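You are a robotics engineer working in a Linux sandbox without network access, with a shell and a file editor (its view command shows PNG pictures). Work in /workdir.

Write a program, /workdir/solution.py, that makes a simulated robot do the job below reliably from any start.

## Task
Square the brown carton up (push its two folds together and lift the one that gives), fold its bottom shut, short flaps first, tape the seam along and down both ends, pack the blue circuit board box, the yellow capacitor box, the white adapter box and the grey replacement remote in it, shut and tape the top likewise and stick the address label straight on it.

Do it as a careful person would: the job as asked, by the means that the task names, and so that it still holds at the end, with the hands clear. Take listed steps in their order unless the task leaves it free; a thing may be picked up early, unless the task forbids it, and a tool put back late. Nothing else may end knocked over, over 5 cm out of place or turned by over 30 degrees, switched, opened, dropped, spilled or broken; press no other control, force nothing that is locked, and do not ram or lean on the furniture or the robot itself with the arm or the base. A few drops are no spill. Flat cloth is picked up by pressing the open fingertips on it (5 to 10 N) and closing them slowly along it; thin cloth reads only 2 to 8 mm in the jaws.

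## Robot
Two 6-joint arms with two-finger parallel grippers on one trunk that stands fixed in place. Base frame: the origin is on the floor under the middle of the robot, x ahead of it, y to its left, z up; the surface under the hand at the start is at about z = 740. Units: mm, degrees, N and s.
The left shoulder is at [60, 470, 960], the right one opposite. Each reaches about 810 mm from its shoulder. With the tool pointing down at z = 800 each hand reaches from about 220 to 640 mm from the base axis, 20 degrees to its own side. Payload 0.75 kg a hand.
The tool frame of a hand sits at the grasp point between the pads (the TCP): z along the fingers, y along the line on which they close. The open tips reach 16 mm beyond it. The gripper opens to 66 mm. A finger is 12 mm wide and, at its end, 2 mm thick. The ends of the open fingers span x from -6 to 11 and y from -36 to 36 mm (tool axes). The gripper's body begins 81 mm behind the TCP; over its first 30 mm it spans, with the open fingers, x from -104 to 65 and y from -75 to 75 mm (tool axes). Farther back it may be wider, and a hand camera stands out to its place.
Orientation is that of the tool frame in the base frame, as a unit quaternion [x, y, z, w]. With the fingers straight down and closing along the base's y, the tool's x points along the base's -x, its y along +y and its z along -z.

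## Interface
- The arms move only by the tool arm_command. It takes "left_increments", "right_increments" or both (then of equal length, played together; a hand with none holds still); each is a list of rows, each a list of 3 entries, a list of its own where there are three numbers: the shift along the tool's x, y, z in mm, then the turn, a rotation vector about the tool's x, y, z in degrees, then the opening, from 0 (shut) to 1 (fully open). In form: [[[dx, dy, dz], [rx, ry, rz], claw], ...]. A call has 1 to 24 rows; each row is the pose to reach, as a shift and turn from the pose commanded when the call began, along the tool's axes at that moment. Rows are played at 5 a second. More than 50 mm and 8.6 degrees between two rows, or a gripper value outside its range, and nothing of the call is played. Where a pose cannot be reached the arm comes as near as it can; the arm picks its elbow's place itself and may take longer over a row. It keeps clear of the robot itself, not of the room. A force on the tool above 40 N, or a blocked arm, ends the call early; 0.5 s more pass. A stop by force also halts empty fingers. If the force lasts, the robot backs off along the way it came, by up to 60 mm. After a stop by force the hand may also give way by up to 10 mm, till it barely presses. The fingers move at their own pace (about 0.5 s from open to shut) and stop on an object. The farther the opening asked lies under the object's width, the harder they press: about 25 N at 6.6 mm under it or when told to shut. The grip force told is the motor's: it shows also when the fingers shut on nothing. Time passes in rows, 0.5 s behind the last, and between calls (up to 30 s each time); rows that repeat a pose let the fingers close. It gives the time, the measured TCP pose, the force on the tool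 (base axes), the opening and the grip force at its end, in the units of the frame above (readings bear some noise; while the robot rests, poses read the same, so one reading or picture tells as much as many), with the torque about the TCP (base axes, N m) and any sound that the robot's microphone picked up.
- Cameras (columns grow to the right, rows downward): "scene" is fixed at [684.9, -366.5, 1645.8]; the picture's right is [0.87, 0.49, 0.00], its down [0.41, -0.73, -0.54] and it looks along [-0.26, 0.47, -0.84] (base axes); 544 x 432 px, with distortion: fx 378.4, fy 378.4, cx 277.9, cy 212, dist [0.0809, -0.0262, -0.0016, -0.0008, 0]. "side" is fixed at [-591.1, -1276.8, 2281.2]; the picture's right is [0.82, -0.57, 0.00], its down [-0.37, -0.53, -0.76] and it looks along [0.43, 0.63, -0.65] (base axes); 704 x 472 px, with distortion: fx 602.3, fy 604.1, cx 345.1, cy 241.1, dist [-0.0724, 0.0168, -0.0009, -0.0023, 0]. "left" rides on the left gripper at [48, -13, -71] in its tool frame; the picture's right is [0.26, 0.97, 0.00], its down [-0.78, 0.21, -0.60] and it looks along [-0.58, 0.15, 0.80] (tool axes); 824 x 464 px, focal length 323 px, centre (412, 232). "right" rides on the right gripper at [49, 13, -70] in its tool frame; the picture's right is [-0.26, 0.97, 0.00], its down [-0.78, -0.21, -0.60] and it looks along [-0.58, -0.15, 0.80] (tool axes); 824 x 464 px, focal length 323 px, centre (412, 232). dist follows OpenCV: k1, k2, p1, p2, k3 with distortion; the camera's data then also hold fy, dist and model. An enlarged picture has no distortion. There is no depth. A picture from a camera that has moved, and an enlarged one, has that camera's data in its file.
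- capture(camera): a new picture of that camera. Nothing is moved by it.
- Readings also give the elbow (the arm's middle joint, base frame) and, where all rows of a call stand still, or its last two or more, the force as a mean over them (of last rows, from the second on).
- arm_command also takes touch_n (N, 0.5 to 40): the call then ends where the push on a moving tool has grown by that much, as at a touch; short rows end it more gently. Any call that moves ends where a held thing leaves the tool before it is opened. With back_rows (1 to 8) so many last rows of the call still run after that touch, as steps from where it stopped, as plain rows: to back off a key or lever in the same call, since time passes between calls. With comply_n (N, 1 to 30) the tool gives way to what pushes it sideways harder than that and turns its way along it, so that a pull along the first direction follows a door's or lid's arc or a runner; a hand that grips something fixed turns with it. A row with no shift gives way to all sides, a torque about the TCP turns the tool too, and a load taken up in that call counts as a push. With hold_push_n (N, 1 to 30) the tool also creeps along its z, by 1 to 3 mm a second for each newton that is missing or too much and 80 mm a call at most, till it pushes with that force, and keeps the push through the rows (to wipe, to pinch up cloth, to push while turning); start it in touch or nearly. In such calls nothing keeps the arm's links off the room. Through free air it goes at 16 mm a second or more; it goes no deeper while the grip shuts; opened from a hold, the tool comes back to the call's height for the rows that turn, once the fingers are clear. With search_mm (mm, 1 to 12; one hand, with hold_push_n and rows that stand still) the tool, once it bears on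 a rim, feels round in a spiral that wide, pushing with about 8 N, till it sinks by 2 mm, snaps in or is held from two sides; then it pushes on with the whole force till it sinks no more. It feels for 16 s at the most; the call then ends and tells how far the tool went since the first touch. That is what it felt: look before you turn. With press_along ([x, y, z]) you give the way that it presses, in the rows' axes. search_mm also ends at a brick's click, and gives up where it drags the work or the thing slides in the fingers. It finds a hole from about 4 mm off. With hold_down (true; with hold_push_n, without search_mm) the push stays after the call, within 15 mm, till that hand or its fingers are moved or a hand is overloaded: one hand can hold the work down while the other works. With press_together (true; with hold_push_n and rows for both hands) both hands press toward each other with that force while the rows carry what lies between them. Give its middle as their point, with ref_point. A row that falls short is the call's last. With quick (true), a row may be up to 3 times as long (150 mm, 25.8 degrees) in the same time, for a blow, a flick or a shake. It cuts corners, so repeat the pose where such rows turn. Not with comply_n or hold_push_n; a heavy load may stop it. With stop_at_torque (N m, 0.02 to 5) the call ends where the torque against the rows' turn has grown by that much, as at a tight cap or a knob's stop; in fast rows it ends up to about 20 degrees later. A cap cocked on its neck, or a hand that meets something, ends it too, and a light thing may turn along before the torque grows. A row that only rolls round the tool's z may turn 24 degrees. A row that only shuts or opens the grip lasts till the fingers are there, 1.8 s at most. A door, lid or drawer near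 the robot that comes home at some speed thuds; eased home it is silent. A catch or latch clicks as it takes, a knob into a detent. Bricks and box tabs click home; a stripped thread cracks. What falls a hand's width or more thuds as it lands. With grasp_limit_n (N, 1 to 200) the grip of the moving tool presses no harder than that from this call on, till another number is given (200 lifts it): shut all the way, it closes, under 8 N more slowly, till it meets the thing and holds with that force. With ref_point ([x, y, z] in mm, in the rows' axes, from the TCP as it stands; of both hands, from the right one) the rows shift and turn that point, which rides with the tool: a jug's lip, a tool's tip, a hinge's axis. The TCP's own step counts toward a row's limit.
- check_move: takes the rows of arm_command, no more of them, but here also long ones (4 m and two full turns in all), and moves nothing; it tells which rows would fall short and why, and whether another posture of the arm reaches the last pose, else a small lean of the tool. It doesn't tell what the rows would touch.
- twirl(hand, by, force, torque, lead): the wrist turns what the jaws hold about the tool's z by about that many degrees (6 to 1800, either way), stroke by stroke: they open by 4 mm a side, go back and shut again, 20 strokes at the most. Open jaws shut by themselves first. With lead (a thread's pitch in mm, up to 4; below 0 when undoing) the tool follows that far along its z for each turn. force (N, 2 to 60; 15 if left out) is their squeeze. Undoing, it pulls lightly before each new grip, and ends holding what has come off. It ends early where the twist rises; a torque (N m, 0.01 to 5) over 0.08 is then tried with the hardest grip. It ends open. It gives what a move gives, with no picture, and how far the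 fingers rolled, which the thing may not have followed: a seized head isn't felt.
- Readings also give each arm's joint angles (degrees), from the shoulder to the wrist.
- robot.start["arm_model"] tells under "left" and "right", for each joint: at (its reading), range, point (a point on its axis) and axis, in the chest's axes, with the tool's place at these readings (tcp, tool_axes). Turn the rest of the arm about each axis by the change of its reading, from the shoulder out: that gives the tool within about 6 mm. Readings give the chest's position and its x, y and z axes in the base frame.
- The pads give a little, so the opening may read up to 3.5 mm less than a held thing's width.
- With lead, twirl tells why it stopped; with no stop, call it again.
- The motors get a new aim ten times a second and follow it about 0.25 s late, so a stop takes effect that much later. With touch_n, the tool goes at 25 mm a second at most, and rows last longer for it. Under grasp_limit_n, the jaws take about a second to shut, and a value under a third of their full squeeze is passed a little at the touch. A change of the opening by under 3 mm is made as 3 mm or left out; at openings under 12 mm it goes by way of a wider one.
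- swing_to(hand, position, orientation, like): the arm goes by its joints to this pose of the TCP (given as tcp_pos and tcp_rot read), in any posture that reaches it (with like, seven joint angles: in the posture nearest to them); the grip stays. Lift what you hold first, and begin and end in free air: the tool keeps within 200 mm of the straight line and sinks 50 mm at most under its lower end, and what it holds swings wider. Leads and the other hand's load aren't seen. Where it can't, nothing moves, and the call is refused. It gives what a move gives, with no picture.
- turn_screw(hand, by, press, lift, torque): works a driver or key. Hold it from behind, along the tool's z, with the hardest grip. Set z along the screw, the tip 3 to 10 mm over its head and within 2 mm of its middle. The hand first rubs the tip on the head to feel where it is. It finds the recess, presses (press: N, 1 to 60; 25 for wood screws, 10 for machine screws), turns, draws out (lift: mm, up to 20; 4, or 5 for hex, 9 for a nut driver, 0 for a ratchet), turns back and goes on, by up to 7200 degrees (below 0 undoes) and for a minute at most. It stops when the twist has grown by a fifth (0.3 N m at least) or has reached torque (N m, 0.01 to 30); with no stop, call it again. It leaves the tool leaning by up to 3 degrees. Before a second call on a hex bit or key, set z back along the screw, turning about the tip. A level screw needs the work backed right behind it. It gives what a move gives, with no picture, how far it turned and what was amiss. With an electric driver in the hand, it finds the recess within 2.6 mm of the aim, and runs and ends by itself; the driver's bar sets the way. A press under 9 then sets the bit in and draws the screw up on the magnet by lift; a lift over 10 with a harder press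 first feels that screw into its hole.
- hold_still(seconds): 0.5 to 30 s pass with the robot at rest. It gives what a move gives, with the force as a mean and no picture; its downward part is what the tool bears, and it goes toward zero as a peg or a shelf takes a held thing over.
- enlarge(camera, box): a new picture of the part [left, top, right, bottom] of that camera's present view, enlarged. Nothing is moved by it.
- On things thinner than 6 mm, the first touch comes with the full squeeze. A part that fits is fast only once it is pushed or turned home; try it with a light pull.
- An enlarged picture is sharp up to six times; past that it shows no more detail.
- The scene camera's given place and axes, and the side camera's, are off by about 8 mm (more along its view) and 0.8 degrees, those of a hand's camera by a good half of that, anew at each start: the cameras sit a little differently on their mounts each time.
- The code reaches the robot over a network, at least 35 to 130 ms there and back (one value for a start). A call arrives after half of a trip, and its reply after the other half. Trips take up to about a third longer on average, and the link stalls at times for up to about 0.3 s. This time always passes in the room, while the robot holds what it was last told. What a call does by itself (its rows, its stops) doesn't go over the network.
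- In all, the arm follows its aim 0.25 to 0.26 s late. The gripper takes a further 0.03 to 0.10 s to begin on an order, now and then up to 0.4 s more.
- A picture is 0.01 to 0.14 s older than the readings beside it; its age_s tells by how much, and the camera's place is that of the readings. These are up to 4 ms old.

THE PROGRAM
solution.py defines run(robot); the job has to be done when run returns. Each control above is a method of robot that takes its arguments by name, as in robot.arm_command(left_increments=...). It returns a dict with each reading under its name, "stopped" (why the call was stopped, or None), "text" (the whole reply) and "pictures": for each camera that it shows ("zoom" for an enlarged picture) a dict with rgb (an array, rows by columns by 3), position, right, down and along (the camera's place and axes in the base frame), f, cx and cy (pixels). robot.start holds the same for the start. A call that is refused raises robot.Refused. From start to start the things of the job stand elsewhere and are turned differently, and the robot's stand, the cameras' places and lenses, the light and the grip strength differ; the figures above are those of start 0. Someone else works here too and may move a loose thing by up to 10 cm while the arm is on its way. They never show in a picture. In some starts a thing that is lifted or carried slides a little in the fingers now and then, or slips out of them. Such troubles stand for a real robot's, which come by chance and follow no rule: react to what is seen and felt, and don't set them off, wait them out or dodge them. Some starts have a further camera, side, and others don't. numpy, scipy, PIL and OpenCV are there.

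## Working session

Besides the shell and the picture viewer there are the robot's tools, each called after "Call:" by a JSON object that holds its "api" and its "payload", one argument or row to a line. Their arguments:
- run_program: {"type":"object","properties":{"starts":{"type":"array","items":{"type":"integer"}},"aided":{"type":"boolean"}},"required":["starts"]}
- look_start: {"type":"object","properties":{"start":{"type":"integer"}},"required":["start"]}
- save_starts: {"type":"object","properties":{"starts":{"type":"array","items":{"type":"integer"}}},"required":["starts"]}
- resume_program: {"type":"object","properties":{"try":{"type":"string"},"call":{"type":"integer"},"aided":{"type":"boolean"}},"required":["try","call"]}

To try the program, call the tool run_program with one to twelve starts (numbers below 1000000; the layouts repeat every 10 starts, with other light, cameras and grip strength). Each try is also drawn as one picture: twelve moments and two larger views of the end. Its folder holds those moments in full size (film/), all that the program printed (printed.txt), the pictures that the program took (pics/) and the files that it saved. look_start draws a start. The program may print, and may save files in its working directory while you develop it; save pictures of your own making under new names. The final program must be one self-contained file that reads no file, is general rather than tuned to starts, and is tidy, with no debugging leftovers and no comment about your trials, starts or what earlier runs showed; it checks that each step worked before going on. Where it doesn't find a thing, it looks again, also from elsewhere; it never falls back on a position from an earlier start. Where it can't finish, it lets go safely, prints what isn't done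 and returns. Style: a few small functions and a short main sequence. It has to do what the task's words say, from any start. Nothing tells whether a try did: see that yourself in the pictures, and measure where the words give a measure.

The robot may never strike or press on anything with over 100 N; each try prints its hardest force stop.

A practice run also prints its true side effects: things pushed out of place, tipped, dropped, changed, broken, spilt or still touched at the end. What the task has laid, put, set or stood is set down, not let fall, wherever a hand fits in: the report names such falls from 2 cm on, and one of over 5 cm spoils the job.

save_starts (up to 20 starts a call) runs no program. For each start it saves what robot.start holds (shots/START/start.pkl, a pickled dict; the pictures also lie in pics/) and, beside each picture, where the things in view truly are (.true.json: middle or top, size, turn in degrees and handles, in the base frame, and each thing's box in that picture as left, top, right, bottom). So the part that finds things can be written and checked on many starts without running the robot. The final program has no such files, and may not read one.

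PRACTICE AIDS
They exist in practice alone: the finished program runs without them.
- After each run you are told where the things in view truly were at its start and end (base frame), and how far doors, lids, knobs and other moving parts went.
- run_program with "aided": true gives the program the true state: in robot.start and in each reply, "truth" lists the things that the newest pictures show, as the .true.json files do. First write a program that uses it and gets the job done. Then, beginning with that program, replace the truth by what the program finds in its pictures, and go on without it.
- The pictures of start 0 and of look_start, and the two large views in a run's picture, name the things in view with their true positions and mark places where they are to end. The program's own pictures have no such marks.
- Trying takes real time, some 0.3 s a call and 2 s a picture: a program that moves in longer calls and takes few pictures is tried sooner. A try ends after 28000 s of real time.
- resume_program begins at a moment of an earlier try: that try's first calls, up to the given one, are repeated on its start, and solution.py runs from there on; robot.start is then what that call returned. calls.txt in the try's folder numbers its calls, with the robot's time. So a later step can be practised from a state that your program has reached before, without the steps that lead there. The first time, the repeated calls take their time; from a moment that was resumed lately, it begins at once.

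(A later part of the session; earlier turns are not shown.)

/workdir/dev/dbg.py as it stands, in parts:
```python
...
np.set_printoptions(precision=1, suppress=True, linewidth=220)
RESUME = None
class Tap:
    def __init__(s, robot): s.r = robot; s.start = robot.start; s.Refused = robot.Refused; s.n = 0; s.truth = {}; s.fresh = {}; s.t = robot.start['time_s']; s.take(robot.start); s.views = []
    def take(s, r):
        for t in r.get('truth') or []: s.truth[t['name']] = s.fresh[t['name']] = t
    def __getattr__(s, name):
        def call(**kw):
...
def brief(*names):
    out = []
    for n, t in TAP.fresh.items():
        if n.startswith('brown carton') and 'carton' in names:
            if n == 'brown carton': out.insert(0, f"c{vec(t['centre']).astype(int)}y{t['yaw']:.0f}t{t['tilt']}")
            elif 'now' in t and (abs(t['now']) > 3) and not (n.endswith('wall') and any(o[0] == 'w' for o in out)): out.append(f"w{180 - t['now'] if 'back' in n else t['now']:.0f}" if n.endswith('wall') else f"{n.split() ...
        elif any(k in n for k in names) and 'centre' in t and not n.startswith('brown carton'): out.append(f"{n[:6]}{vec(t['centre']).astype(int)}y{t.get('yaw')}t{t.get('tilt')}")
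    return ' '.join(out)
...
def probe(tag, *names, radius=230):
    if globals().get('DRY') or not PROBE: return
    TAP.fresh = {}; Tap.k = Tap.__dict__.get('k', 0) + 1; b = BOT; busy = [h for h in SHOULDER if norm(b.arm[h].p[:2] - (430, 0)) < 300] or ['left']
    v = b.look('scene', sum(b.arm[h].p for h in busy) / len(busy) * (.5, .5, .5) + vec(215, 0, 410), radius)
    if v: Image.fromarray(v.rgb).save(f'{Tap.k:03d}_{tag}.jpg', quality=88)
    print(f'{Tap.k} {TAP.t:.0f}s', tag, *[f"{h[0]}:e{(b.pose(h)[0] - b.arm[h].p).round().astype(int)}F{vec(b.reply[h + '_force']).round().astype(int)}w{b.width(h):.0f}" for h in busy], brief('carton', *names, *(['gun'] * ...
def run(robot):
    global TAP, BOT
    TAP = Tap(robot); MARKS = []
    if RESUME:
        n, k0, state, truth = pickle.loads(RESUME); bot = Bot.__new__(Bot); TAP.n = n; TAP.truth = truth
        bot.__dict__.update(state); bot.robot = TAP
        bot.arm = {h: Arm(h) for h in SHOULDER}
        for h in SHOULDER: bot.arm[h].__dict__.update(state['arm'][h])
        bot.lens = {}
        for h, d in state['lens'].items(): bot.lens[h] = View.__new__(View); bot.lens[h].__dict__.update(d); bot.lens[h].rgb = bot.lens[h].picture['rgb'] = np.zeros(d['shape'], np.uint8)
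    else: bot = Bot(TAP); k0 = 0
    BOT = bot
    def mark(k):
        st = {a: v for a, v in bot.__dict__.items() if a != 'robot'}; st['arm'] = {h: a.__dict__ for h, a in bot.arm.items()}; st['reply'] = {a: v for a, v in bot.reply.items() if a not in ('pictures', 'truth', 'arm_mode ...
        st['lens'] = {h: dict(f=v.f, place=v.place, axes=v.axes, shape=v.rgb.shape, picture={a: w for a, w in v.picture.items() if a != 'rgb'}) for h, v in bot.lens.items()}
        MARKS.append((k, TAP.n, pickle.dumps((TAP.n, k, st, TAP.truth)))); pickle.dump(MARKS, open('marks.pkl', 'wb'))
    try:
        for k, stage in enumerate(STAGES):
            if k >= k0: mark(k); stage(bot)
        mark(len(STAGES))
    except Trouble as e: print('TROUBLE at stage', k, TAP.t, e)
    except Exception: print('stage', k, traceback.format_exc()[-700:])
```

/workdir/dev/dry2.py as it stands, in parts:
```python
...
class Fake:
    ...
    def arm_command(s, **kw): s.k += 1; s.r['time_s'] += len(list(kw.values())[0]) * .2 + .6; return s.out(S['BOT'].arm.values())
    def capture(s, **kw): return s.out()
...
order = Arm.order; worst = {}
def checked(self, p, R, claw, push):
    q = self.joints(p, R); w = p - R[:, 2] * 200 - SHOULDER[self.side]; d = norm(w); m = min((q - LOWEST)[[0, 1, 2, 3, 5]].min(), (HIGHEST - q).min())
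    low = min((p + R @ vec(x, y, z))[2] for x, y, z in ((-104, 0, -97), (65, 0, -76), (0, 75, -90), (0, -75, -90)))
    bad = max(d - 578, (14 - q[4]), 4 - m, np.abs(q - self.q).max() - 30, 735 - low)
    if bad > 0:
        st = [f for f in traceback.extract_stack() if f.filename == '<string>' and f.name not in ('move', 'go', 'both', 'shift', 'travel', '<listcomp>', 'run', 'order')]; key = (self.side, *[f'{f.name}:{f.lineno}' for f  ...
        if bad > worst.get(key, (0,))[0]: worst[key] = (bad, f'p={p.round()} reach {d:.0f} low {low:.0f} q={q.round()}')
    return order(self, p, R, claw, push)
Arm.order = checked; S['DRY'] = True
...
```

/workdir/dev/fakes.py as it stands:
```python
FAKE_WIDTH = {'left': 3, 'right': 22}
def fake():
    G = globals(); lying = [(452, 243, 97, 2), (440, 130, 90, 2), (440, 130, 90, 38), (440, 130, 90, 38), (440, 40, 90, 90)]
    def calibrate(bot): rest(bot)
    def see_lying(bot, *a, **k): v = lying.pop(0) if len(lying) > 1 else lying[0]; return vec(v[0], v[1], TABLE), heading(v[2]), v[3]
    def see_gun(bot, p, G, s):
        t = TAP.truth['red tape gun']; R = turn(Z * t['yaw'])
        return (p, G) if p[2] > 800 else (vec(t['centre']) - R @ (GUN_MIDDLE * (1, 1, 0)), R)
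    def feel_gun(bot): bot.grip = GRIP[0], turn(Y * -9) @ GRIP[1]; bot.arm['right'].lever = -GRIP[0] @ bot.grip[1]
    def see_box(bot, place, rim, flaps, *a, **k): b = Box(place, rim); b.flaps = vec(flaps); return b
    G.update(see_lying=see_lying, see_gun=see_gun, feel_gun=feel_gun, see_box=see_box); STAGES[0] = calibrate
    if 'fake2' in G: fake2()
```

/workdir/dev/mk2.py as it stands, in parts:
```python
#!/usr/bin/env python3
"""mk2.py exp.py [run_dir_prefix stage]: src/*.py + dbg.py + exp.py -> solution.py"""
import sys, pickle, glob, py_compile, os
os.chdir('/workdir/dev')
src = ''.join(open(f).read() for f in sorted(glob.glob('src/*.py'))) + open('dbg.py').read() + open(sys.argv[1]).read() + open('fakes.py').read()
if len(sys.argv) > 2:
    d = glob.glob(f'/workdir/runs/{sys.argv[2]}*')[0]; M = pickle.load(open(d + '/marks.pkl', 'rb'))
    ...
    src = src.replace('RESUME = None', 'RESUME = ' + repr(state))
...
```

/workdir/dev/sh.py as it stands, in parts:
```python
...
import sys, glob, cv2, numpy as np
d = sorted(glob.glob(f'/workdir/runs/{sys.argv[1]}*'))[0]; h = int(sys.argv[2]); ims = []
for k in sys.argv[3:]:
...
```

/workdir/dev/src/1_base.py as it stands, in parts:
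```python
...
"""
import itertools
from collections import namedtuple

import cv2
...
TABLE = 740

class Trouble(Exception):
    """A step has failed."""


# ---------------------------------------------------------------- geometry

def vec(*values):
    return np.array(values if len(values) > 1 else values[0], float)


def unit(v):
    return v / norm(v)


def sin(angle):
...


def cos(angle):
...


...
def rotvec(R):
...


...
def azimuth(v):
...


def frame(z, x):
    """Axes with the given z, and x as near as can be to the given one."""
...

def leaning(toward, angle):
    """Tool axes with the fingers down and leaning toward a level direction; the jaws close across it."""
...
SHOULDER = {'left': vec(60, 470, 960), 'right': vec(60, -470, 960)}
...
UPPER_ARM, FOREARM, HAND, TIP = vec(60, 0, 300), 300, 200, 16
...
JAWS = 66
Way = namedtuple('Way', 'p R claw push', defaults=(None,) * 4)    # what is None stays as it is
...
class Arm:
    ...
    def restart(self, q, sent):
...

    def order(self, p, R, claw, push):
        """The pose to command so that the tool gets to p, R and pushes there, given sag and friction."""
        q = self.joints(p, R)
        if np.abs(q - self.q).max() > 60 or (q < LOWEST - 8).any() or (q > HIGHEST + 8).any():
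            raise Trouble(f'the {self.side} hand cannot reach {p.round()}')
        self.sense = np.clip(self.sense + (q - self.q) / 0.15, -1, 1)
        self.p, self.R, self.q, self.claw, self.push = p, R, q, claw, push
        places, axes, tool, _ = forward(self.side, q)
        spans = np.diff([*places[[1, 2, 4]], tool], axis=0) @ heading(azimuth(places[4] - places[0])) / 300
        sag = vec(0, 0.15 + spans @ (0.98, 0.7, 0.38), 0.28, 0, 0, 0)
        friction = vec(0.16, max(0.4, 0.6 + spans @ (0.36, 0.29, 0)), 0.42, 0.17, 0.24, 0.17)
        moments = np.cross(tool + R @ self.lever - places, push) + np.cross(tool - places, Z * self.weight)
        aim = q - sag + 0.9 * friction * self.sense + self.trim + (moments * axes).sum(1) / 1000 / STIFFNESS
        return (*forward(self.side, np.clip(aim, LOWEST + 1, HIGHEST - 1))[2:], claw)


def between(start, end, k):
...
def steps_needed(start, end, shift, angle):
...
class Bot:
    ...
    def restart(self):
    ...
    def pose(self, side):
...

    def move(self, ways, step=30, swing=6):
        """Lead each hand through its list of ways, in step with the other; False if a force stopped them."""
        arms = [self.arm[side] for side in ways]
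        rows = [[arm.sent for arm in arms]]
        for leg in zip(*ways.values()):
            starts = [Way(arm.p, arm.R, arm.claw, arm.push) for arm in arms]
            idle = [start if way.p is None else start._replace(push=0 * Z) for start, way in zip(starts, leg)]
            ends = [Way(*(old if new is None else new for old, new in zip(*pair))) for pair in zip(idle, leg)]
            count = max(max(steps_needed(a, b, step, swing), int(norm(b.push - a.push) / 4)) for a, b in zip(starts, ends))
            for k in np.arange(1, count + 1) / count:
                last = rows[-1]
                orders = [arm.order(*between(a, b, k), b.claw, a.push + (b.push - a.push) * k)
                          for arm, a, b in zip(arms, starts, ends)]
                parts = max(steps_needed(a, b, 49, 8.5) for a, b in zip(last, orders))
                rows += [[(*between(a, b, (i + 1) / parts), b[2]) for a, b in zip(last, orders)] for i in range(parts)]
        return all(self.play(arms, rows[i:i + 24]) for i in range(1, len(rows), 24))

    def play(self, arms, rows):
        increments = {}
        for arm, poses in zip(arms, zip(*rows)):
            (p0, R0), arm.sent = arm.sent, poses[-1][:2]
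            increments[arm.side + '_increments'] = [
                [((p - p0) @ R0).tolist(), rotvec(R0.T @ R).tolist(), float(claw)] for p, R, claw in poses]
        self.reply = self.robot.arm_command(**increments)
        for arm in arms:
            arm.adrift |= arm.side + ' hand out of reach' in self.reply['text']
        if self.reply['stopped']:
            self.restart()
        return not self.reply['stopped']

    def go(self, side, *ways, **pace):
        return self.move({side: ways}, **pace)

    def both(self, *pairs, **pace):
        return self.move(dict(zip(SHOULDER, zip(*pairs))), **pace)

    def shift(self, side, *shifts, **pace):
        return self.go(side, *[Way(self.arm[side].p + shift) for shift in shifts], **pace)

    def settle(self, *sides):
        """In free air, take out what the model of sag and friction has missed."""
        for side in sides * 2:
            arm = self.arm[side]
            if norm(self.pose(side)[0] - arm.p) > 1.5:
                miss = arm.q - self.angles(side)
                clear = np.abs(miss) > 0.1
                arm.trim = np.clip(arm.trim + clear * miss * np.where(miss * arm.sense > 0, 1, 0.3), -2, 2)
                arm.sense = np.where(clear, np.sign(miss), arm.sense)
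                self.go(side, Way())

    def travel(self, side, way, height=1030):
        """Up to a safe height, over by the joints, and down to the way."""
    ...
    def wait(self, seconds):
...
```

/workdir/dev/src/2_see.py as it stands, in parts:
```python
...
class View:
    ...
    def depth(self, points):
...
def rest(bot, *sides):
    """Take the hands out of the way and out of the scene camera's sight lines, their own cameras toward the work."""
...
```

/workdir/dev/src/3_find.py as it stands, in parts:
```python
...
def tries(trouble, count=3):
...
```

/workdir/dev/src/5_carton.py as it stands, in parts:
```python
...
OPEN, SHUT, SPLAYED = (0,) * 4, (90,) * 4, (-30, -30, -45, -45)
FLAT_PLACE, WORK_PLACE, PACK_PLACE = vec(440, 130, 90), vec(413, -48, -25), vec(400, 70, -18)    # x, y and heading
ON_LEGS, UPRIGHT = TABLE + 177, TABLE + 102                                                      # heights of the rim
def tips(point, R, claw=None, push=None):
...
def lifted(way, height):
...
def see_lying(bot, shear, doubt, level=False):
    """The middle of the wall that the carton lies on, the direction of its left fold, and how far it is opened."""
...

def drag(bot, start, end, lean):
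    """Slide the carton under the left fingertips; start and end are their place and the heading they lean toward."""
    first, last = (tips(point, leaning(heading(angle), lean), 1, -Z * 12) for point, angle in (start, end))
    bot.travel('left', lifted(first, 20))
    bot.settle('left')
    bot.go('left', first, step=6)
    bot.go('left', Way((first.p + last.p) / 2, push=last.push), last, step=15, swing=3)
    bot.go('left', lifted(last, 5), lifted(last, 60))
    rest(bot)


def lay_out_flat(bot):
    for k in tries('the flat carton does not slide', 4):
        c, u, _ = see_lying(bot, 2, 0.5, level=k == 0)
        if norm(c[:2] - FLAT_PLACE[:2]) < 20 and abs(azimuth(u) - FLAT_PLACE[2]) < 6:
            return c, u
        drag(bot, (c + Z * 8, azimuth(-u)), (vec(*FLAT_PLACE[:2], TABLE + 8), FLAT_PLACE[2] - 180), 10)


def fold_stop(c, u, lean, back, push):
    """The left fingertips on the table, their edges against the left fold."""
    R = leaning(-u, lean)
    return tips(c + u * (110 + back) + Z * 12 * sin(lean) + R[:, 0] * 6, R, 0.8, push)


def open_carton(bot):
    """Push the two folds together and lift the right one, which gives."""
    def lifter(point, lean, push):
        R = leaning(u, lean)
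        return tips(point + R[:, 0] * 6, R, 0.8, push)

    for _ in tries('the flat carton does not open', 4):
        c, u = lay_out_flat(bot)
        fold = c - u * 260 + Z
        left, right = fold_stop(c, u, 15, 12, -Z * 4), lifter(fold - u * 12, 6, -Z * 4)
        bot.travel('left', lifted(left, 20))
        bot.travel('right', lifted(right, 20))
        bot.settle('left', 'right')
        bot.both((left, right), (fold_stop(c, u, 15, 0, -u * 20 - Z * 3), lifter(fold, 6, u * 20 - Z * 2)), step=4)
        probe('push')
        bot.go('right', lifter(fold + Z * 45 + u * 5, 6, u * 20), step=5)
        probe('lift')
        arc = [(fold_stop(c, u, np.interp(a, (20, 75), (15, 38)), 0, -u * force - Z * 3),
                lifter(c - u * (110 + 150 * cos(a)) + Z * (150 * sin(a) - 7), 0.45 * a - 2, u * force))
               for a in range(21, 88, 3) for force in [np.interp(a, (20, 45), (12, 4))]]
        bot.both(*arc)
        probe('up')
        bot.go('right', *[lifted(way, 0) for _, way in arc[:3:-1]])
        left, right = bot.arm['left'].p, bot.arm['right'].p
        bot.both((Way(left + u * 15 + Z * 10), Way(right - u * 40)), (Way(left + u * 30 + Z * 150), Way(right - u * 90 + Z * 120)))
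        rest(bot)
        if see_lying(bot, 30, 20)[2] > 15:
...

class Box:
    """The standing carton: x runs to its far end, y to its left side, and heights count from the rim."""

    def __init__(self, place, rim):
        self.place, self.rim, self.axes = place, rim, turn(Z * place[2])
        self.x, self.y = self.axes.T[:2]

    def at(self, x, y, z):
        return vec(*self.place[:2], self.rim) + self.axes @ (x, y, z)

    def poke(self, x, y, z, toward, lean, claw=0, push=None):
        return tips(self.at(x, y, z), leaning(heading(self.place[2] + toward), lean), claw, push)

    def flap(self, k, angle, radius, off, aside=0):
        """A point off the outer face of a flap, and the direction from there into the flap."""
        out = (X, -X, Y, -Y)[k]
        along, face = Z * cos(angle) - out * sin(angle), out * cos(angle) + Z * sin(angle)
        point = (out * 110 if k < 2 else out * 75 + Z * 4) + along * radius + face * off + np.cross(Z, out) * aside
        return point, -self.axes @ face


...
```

```bash
cd /workdir/dev && python3 - <<'E'
import re
s=open('src/1_base.py').read()
s=s.replace('''class Trouble(Exception):
    """A step has failed."""
''','''class Trouble(Exception):
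    """A step has failed."""


class Blocked(Trouble):
    """A hand has met something in its way."""
''')
old=s[s.index("    def move(self, ways"):s.index("    def go(self, side")]
new='''    def move(self, ways, step=30, swing=6):
        """Lead each hand through its list of ways, in step with the other; where a push gets too hard, ease it."""
        arms, legs = [self.arm[side] for side in ways], list(zip(*ways.values()))
        for share in (1, 0.5, 0):
            rows, ends = self.plan(arms, legs, share, step, swing)
            done = self.play(arms, rows)
            if done == len(rows):
                return
            legs = ends[done][0]
            if not ends[done][1]:
                break
        raise Blocked(f'the {" or ".join(ways)} hand is blocked')

    def plan(self, arms, legs, share, step, swing):
        """The rows of orders, and for each the legs that are left and whether a push is meant there."""
        rows, ends = [[arm.sent for arm in arms]], []
        for n, leg in enumerate(legs):
            starts = [Way(arm.p, arm.R, arm.claw, arm.push) for arm in arms]
            idle = [start if way.p is None else start._replace(push=0 * Z) for start, way in zip(starts, leg)]
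            goals = [Way(*(old if new is None else new for old, new in zip(*pair))) for pair in zip(idle, leg)]
            count = max(max(steps_needed(a, b, step, swing), int(norm(b.push - a.push) / 4)) for a, b in zip(starts, goals))
            for k in np.arange(1, count + 1) / count:
                last = rows[-1]
                orders = [arm.order(*between(a, b, k), b.claw, a.push + (b.push - a.push) * k, share)
                          for arm, a, b in zip(arms, starts, goals)]
                parts = max(steps_needed(a, b, 49, 8.5) for a, b in zip(last, orders))
                rows += [[(*between(a, b, (i + 1) / parts), b[2]) for a, b in zip(last, orders)] for i in range(parts)]
                ends += [([goals] + legs[n + 1:], any(way.push.any() for way in starts + goals))] * parts
        return rows[1:], ends

    def play(self, arms, rows):
        """The number of rows that were played to their end."""
        for first in range(0, len(rows), 24):
            increments = {}
            for arm, poses in zip(arms, zip(*rows[first:first + 24])):
                (p0, R0), arm.sent = arm.sent, poses[-1][:2]
                increments[arm.side + '_increments'] = [
                    [((p - p0) @ R0).tolist(), rotvec(R0.T @ R).tolist(), float(claw)] for p, R, claw in poses]
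            self.reply = self.robot.arm_command(**increments)
            for arm in arms:
                arm.adrift |= arm.side + ' hand out of reach' in self.reply['text']
            if self.reply['stopped']:
                self.restart()
                row = re.search(r'row (\\d+)', self.reply['stopped'])
                return min(first + (int(row[1]) if row else 24), len(rows)) - 1
        return len(rows)

'''
s=s.replace(old,new).replace("import itertools\n","import itertools\nimport re\n")
s=s.replace("def order(self, p, R, claw, push):","def order(self, p, R, claw, push, share):").replace("places, push) + np.cross","places, push * share) + np.cross")
s=s.replace('''    def settle(self, *sides):''','''    def press(self, side, push):
        """Push from where the hand truly is along that way, so that the force does not hang on a guess of the depth."""
        arm, along = self.arm[side], unit(push)
        for share in (0.5, 1, 1):
            self.go(side, Way(arm.p + along * (along @ (self.pose(side)[0] - arm.p)), push=push * share), Way())

    def settle(self, *sides):''')
open('src/1_base.py','w').write(s)
d=open('dry2.py').read()
d=d.replace("def checked(self, p, R, claw, push):","def checked(self, p, R, claw, push, share):").replace("return order(self, p, R, claw, push)","return order(self, p, R, claw, push, share)").replace("('move', 'go',","('move', 'plan', 'press', 'go',")
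open('dry2.py','w').write(d)
E
cat > x3.py <<'E'
def corner(point, toward, lean, push, back=0):
    R = leaning(toward, lean)
    return tips(point - toward * back + Z * 12 * max(0, sin(lean)) + R[:, 0] * 6, R, 0.8, push)
def wall(tag):
    if globals().get('DRY'): return 2
    TAP.fresh = {}; TAP.capture(camera='scene'); a = [180 - t['now'] if 'back' in n else t['now'] for n, t in TAP.fresh.items() if n.endswith('wall')]; b = BOT
    print(tag, a[:1], *[f"{h[0]}:z{(b.pose(h)[0] + b.pose(h)[1] @ (-6, 0, 16))[2]:.1f}e{(b.pose(h)[0] - b.arm[h].p).round().astype(int)}F{vec(b.reply[h + '_force']).round().astype(int)}" for h in SHOULDER]); return a[0] if a else 2
def s_try(bot):
    global seen; old = seen; seen = lambda *a: None
    c, u, _ = see_lying(bot, 2, 0.5, level=True)
    bot.travel('left', tips(c + Z * 30, leaning(-u, 10), 1)); bot.go('left', tips(c + Z * 13, leaning(-u, 10)), step=6); bot.press('left', -Z * 10); wall('pressed')
    bot.go('left', tips(vec(440, 130, bot.arm['left'].p[2] - 16), leaning(-u, 10), 1, -Z * 10), step=15); bot.shift('left', Z * 40); rest(bot)
    for ll, rl in ((17, 6), (17, -10), (17, 38), (17, 46)):
        c, u, a = see_lying(bot, 2, 0.5); print('variant', ll, rl, c, azimuth(u))
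        def both(back, F, down, up=0): return corner(c + u * 110, -u, ll, -u * F - Z * down, back), corner(c - u * 260 + Z * up, u, rl, u * F - Z * down * (up == 0), back)
        for h, w in zip(SHOULDER, both(12, 0, 0)): bot.travel(h, lifted(w, 20))
        bot.settle('left', 'right'); bot.both(both(12, 0, 7), step=5); wall('down')
        bot.both(both(0, 8, 7), step=3); wall('touch')
        bot.both(both(0, 12, 4), both(0, 12, 4, 14), step=4)
        for F in (12, 17, 22, 26):
            bot.both(both(0, F, 4, 14), (Way(), Way()))
            if wall(f'F{F}') > 4: break
        bot.both(both(0, 8, 4), both(15, 0, 0), step=4); bot.both([lifted(w, 60) for w in both(20, 0, 0)]); rest(bot); wall('after')
STAGES = [calibrate, clear_gun_away, s_try]
E
./mk2.py x3.py && ./dry2.py 3 && ./mk2.py x3.py 057_start3 2
```

```text
 dry done 99 calls 197 s
resume 057_start3 call 130 stage 2
```

Call:
{"api": "resume_program", "payload": {
  "try": "057_start3",
  "call": 130,
  "aided": true
}}

```text
start 3: the program ran to its end; ended at 384 s after 130 calls; force stops 2, the hardest at 40 N; side effects: so gun is still touched; picture: runs/058_start3/film.png
truly, at the start (base frame, mm): brown carton middle [421.0, 206.0, 742.0], turned -83.0 degrees; blue circuit board box middle [353.0, 543.0, 753.0], turned 30.0 degrees; brown carton inside top [376.0, 201.0, 818.0], turned -83.0 degrees; yellow capacitor box middle [340.0, 414.0, 755.0], turned -103.0 degrees; white adapter box middle [496.0, 416.0, 757.0], turned -49.0 degrees; grey replacement remote middle [451.0, -303.0, 749.0], turned -15.0 degrees; address label middle [614.0, 496.0, 815.0], turned -73.0 degrees; brown carton back bottom flap middle [350.0, 47.0, 751.0], turned to 0.0 degrees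 (shut 90.0, open 0.0); brown carton back wall middle [438.0, 58.0, 751.0], turned to 178.0 degrees (shut 90.0, open 0.0); brown carton right wall middle [442.0, 23.0, 744.0], turned to 2.0 degrees (shut 90.0, open 0.0); brown carton front bottom flap middle [332.0, 196.0, 742.0], turned to 0.0 degrees (shut 90.0, open 0.0); brown carton left bottom flap middle [332.0, 231.0, 748.0], turned to 0.0 degrees (shut 90.0, open 0.0); red tape gun middle [466.0, -152.0, 769.0], turned 0.0 degrees; brown carton back top flap middle [526.0, 68.0, 751.0], turned to 0.0 degrees (shut 90.0, open 0.0); brown carton left wall middle [417.0, 241.0, 748.0], turned to 2.0 degrees (shut 90.0, open 0.0); brown carton front top flap middle [509.0, 217.0, 742.0], turned to 0.0 degrees (shut 90.0, open 0.0)
truly, at the end (base frame, mm): brown carton middle [424.0, 194.0, 742.0], turned -82.0 degrees; blue circuit board box middle [353.0, 543.0, 753.0], turned 30.0 degrees; brown carton inside top [380.0, 187.0, 818.0], turned -82.0 degrees; yellow capacitor box middle [340.0, 414.0, 755.0], turned -103.0 degrees; white adapter box middle [496.0, 416.0, 757.0], turned -49.0 degrees; grey replacement remote middle [451.0, -303.0, 749.0], turned -15.0 degrees; address label middle [614.0, 496.0, 815.0], turned -73.0 degrees; red screen brush middle [318.0, -478.0, 785.0], turned -90.0 degrees; brown carton left wall middle [419.0, 229.0, 748.0], turned to 2.0 degrees (shut 90.0, open 0.0); brown carton left bottom flap middle [335.0, 216.0, 748.0], turned to 0.0 degrees (shut 90.0, open 0.0); brown carton left top flap middle [503.0, 241.0, 748.0], turned to 0.0 degrees (shut 90.0, open 0.0); brown carton front bottom flap middle [336.0, 181.0, 742.0], turned to 0.1 degrees (shut 90.0, open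 0.0); brown carton front top flap middle [512.0, 206.0, 742.0], turned to 0.0 degrees (shut 90.0, open 0.0); screen care caddy middle [502.0, -465.0, 755.0], turned -90.0 degrees; brown carton back wall middle [446.0, 45.0, 751.0], turned to 178.0 degrees (shut 90.0, open 0.0); brown carton back bottom flap middle [358.0, 33.0, 751.0], turned to 0.0 degrees (shut 90.0, open 0.0)
truly, parts that move: brown carton back bottom flap turns from 90 (shut) to 0 (open) degrees: 0 at the start, 0 to 0 on the way, 0 at the end; brown carton back wall turns from 90 (shut) to 0 (open) degrees: 178 at the start, 173 to 178 on the way, 178 at the end; brown carton right wall turns from 90 (shut) to 0 (open) degrees: 2 at the start, 2 to 7 on the way, 2 at the end; brown carton front bottom flap turns from 90 (shut) to 0 (open) degrees: 0 at the start, 0 to 0.1 on the way, 0.1 at the end; brown carton left bottom flap turns from 90 (shut) to 0 (open) degrees: 0 at the start, 0 to 0 on the way, 0 at the end; brown carton back top flap turns from 90 (shut) to 0 (open) degrees: 0 at the start, 0 to 0 on the way, 0 at the end; brown carton left wall turns from 90 (shut) to 0 (open) degrees: 2 at the start, 2 to 7 on the way, 2 at the end; brown carton front top flap turns from 90 (shut) to 0 (open) degrees: 0 at the start, 0 to 0 on the way, 0 at the end
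pressed [2.0] l:z759.2e[-1  0 -1]F[-1  1  0] r:z1058.8e[-2  0  7]F[-2  0 -1]
variant 17 6 [427.2 209.6 740. ] 96.68313952809024
down [2.0] l:z744.8e[-1  1  1]F[-9  6 17] r:z741.1e[-1  1  0]F[-12 -11  11]
touch [2.0] l:z745.1e[3 0 2]F[-7 12 10] r:z740.9e[-2  1  0]F[ -5 -14   5]
F12 [2.0] l:z744.9e[ 4 -2  1]F[-9 14  9] r:z750.6e[-2  1 -5]F[  1 -12  -5]
F17 [7.0] l:z745.0e[ 4 -3  2]F[-8 17  7] r:z753.7e[-1  2 -2]F[  6 -10  -5]
after [2.0] l:z1052.6e[-3  0  5]F[ 5 -1  1] r:z1050.7e[ 0 -1 -1]F[ 7 -6  1]
variant 17 -10 [428.1 213.2 740. ] 95.75275853845686
down [2.0] l:z744.4e[0 0 1]F[-7  5 19] r:z739.0e[ 0 -1 -1]F[-13 -15   4]
STOP 284.2 stopped in row 4 (left hand): the force on the tool passed its limit at 40 N (the readings are from after the stop); the commanded
touch [2.0] l:z745.9e[ 1 -2  2]F[-5  2  2] r:z790.8e[ 7 14 51]F[ 4  4 -4]
F12 [2.0] l:z748.4e[ 4 -9  5]F[-5  2  1] r:z798.0e[-5 25 44]F[ 6  9 -3]
F17 [2.0] l:z748.7e[  2 -13   5]F[-4  2  1] r:z795.8e[-13  30  41]F[ 4  5 -2]
F22 [2.0] l:z749.3e[  1 -19   6]F[-4  2  1] r:z821.9e[-15  43  67]F[-2 -4  2]
F26 [2.0] l:z749.8e[  1 -23   6]F[-2  3  1] r:z790.2e[-26  42  36]F[ 2  3 -3]
after [2.0] l:z1053.5e[-4  2  6]F[ 5 -1  2] r:z1054.7e[-2 -3  3]F[ 6 -6  1]
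variant 17 38 [427.7 200.4 740. ] 96.6857239018839
down [2.0] l:z744.5e[0 1 1]F[-8  3 13] r:z748.9e[-2 -2  2]F[-12 -12  18]
touch [2.0] l:z744.4e[3 6 1]F[-10  16  14] r:z749.6e[ 4 -4  2]F[ -7 -18  15]
F12 [2.0] l:z744.9e[4 1 1]F[-9 16 10] r:z759.0e[-6  6 -2]F[10 -1 -6]
F17 [5.3] l:z745.1e[4 1 2]F[-10  18  11] r:z759.1e[-7  6 -2]F[ 5 -9 -4]
after [2.0] l:z1052.7e[-3  3  5]F[5 0 1] r:z1054.0e[-2 -4  2]F[ 6 -5  2]
variant 17 46 [429.2 206.2 740. ] 96.96617883377483
down [2.0] l:z744.4e[0 0 1]F[-7  3 20] r:z750.6e[-3 -2  2]F[-13 -12  19]
STOP 361.9 stopped in row 5 (left hand): the force on the tool passed its limit at 40 N (the readings are from after the stop); the commanded
touch [2.0] l:z748.5e[ 4 -2  5]F[-6  3  4] r:z750.9e[-2  2  2]F[-4 -5  1]
F12 [2.0] l:z749.9e[  4 -11   6]F[-6  2  3] r:z779.2e[-8 17 16]F[ 5  4 -6]
F17 [2.0] l:z751.0e[  4 -17   7]F[-3  1  2] r:z779.2e[-14  22  16]F[ 0 -1 -5]
F22 [2.0] l:z751.7e[  5 -21   8]F[-6  3  2] r:z780.4e[-20  29  17]F[ 1  1 -5]
F26 [2.0] l:z752.1e[  4 -24   8]F[-2  2  1] r:z782.7e[-23  34  20]F[ 1  0 -4]
after [2.0] l:z1052.0e[-3  1  4]F[5 0 1] r:z1055.1e[-3 -4  3]F[ 6 -5  0]
```

```bash
cd /workdir/dev
python3 - <<'E'
s=open('src/1_base.py').read()
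a=s.index("    def press(self, side, push):"); b=s.index("    def settle(self, *sides):")
s=s[:a]+s[b:]
open('src/1_base.py','w').write(s)
s=open('src/5_carton.py').read()
a=s.index("def drag(bot, start"); b=s.index("class Box:")
new='''def lay_out_flat(bot):
    """Slide the flat carton under the left fingertips to where both its folds are free."""
    for k in tries('the flat carton does not slide', 4):
        c, u, _ = see_lying(bot, 2, 0.5, level=k == 0)
        if norm(c[:2] - FLAT_PLACE) < 22:
            return c, u
        first, last = (tips(vec(*point, TABLE + 12), leaning(-u, 10), 1, -Z * 9) for point in (c[:2], FLAT_PLACE))
        bot.travel('left', lifted(first, 20))
        bot.settle('left')
        bot.go('left', first, step=6)
        bot.go('left', last, step=15)
        bot.go('left', lifted(last, 5), lifted(last, 60))
        rest(bot)


def edges(point, toward, lean, push=None):
    """Open fingertips whose heels are level with a point and whose leading edges are over it."""
    R = leaning(toward, lean)
    return tips(point + Z * 12 * sin(lean) + R[:, 0] * 6, R, 0.8, push)


def fold_stop(c, u, shear, force=0, down=2):
    """The left fingertips on the table with their edges in the left fold, leaning as far as the wall needs."""
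    return edges(c + u * 110, -u, max(17, shear - 43), -u * force - Z * down)


def open_carton(bot):
    """Push the two folds together and lift the right one, which gives."""
    def lifter(shear, force, down=0):
        below = np.interp(shear, (20, 60), (0, 9))
        fold = c - u * (110 + 150 * cos(shear)) + Z * (150 * sin(shear) - 5 - below)
        return edges(fold, u, lean, u * force - Z * down)

    def raising(*angles):
        forces = np.interp(angles, (7, 10, 20, 45), (12, 19, 14, 8))
        bot.both(*[(fold_stop(c, u, a, force, 4), lifter(a, force)) for a, force in zip(angles, forces)], step=6)

    for k in tries('the flat carton does not open', 6):
        (c, u), lean = lay_out_flat(bot), (40, 6)[k % 2]
        right, c = lifter(2, 0, 2), c + u * 8
        left, right = fold_stop(c, u, 2, 0, 6), right._replace(p=right.p - u * 9)
        bot.travel('left', lifted(left, 20))
        bot.travel('right', lifted(right, 20))
        bot.settle('left', 'right')
        bot.both((left, right), (fold_stop(c, u, 2, 10, 5), lifter(2, 10, 2)), step=4)
        probe('push')
        raising(7, 8, 10, 10, 20, 30, 42)
        probe('lift')
        gives = norm(np.subtract(*[p + R @ (-6, 0, TIP) for p, R in map(bot.pose, SHOULDER)])) < 358
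        if gives:
            raising(*range(48, 85, 6))
            probe('up')
        bot.go('right', *[lifted(lifter(a, 0), 0) for a in (range(80, 29, -10) if gives else (20, 4))], step=15)
        left, right = bot.arm['left'].p, bot.arm['right'].p
        bot.both((Way(left + u * 10 + Z * 15), Way(right - u * 30 + Z * 10)), (Way(left + u * 20 + Z * 150), Way(right - u * 70 + Z * 120)))
        rest(bot)
        if gives:
            return


def fork(c, u, shear, force=0, down=0, back=0):
    """The open right jaws astride the raised fold: one finger on the wall below it, one on the wall on top."""
    z, up, wall = u * cos(55) - Z * sin(55), u * sin(55) + Z * cos(55), Z * sin(shear) - u * cos(shear)
    fold, slope = c - u * 112 + Z * 2 + wall * 150, max(shear, 55)
    lower = fold + (u * cos(slope) - Z * sin(slope)) * np.interp(shear, (55, 80), (22, 36)) / sin(max(shear, 90))
    push = (u * sin(shear) + Z * cos(shear)) * force - wall * down
    return tips(lower + up * JAWS / 2 - z * back, frame(z, np.cross(up, z)), 1, push)


def square_carton(bot):
    """The walls spring back, so they are held well past square until they stay square."""
    for _ in tries('the carton does not stay square', 5):
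        c, u, shear = see_lying(bot, 60, 25)
        if shear > 86:
            return c, u, shear
        left, right = fold_stop(c + u * 10, u, shear), fork(c - u * 15, u, shear)
        bot.travel('right', fork(c - u * 15, u, shear, back=70))
        bot.travel('left', lifted(left, 25))
        bot.settle('left', 'right')
        bot.both((left, right), (fold_stop(c, u, shear), fork(c, u, shear)), step=8)
        c, u = vec(*SQUARE_PLACE, TABLE), Y
        bot.both((fold_stop(c, u, shear + 5, 3), fork(c, u, shear + 5, 3)), step=12, swing=3)
        bot.both(*[(fold_stop(c, u, a, force), fork(c, u, a, force, np.interp(a, (70, 90), (0, 20))))
                   for a in np.linspace(shear + 5, 90, 14) for force in [min(10, (a - shear) / 3)]])
        probe('90')
        bot.shift('left', u * 20 + Z * 8, u * 120 + Z * 150)
        bot.go('right', *[fork(c, u, a, 9, np.interp(a, (100, 135), (20, 10))) for a in range(93, 136, 3)])
        probe('135')
        bot.wait(60)
        bot.go('right', *[fork(c, u, a) for a in range(130, 79, -5)], fork(c, u, 80, back=60))
        rest(bot)


'''
s=s[:a]+new+s[b:]
s=s.replace("FLAT_PLACE, WORK_PLACE, PACK_PLACE = vec(440, 130, 90), vec(413, -48, -25), vec(400, 70, -18)    # x, y and heading","FLAT_PLACE, SQUARE_PLACE = vec(440, 125), vec(440, 35)\nWORK_PLACE, PACK_PLACE = vec(413, -48, -25), vec(400, 70, -18)    # x, y and heading")
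open('src/5_carton.py','w').write(s)
E
./mk2.py x2.py && ./dry2.py 3
```

```text
right s_ends:1099 fold_ends:942 p=[ 543. -117. 1036.] reach 586 low 1069 q=[ 29.  39.  41.  23.  81. -51.]
right s_ends:1099 fold_ends:943 p=[ 543. -117. 1026.] reach 582 low 1059 q=[ 29.  38.  44.  23.  79. -52.]
right s_ends:1099 fold_ends:946 p=[ 501.  -71. 1043.] reach 583 low 1079 q=[ 36.  37.  43.  20.  80. -44.]
right s_tape:1102 tape:685 p=[ 532.  -99. 1100.] reach 590 low 1137 q=[ 38.  34.  38.   1.  79. -30.]
right s_tape:1102 tape:687 p=[ 533.  -99. 1090.] reach 586 low 1127 q=[ 38.  33.  41.   1.  76. -31.]
right tape:692 roll:680 p=[ 516.  -92. 1095.] reach 582 low 1133 q=[ 39.  31.  43.   1.  76. -29.]
 dry done 229 calls 639 s
```

```bash
cd /workdir/dev && python3 - <<'E'
s=open('src/5_carton.py').read()
s=s.replace("vec(413, -48, -25), vec(400, 70, -18)","vec(405, -55, -25), vec(400, 70, -18)")
open('src/5_carton.py','w').write(s)
d=open('dbg.py').read()
d=d.replace("RESUME = None\n","RESUME = None\nsay = print\ndef print(*a, **k):\n    if globals().get('DRY'): return say(*a, **k)\n    with open('log.txt', 'a') as f: say(*a, file=f, **k)\n",1)
d=d.replace("print('TROUBLE at stage', k, TAP.t, e)","print('TROUBLE at stage', k, TAP.t, e); say('TROUBLE at stage', k, TAP.t, e, [f.name for f in traceback.extract_tb(e.__traceback__)][1:-1])")
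d=d.replace("print('stage', k, traceback.format_exc()[-700:])","say('stage', k, traceback.format_exc()[-700:])")
d=d.replace("if k >= k0: mark(k); stage(bot)","if k >= k0: mark(k); print('--', k, stage.__name__); stage(bot)")
open('dbg.py','w').write(d)
E
cat > lg.py <<'E'
#!/usr/bin/env python3
"""lg.py RUNPREFIX from_stage [to_stage]: print log parts"""
import sys, glob
lo = int(sys.argv[2]); hi = int(sys.argv[3]) if len(sys.argv) > 3 else 99
for d in sorted(glob.glob(f'/workdir/runs/{sys.argv[1]}*')):
    print('==', d.split('/')[-1]); k = 0
    for l in open(d + '/log.txt'):
        if l.startswith('-- '): k = int(l.split()[1])
        if lo <= k <= hi: print(' '.join(l.split()).replace('[ ', '[').replace('the force on the tool passed its limit', '').replace('(the readings are from after the stop)', '')[:170])
E
chmod +x lg.py; sed -i "s/or n.startswith('brown carton'): out/or n.startswith('brown carton'): out/; s/elif any(k in n for k in names) and 'centre' in t and not n.startswith('brown carton')/elif any(k in n for k in names if k != 'carton') and 'centre' in t and not n.startswith(('brown carton', 'goal'))/" dbg.py; ./mk2.py x2.py && ./dry2.py 3
```

```text
right s_tape:1106 tape:685 p=[ 524. -106. 1100.] reach 581 low 1137 q=[ 38.  30.  44.   1.  76. -31.]
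 dry done 229 calls 640 s
```

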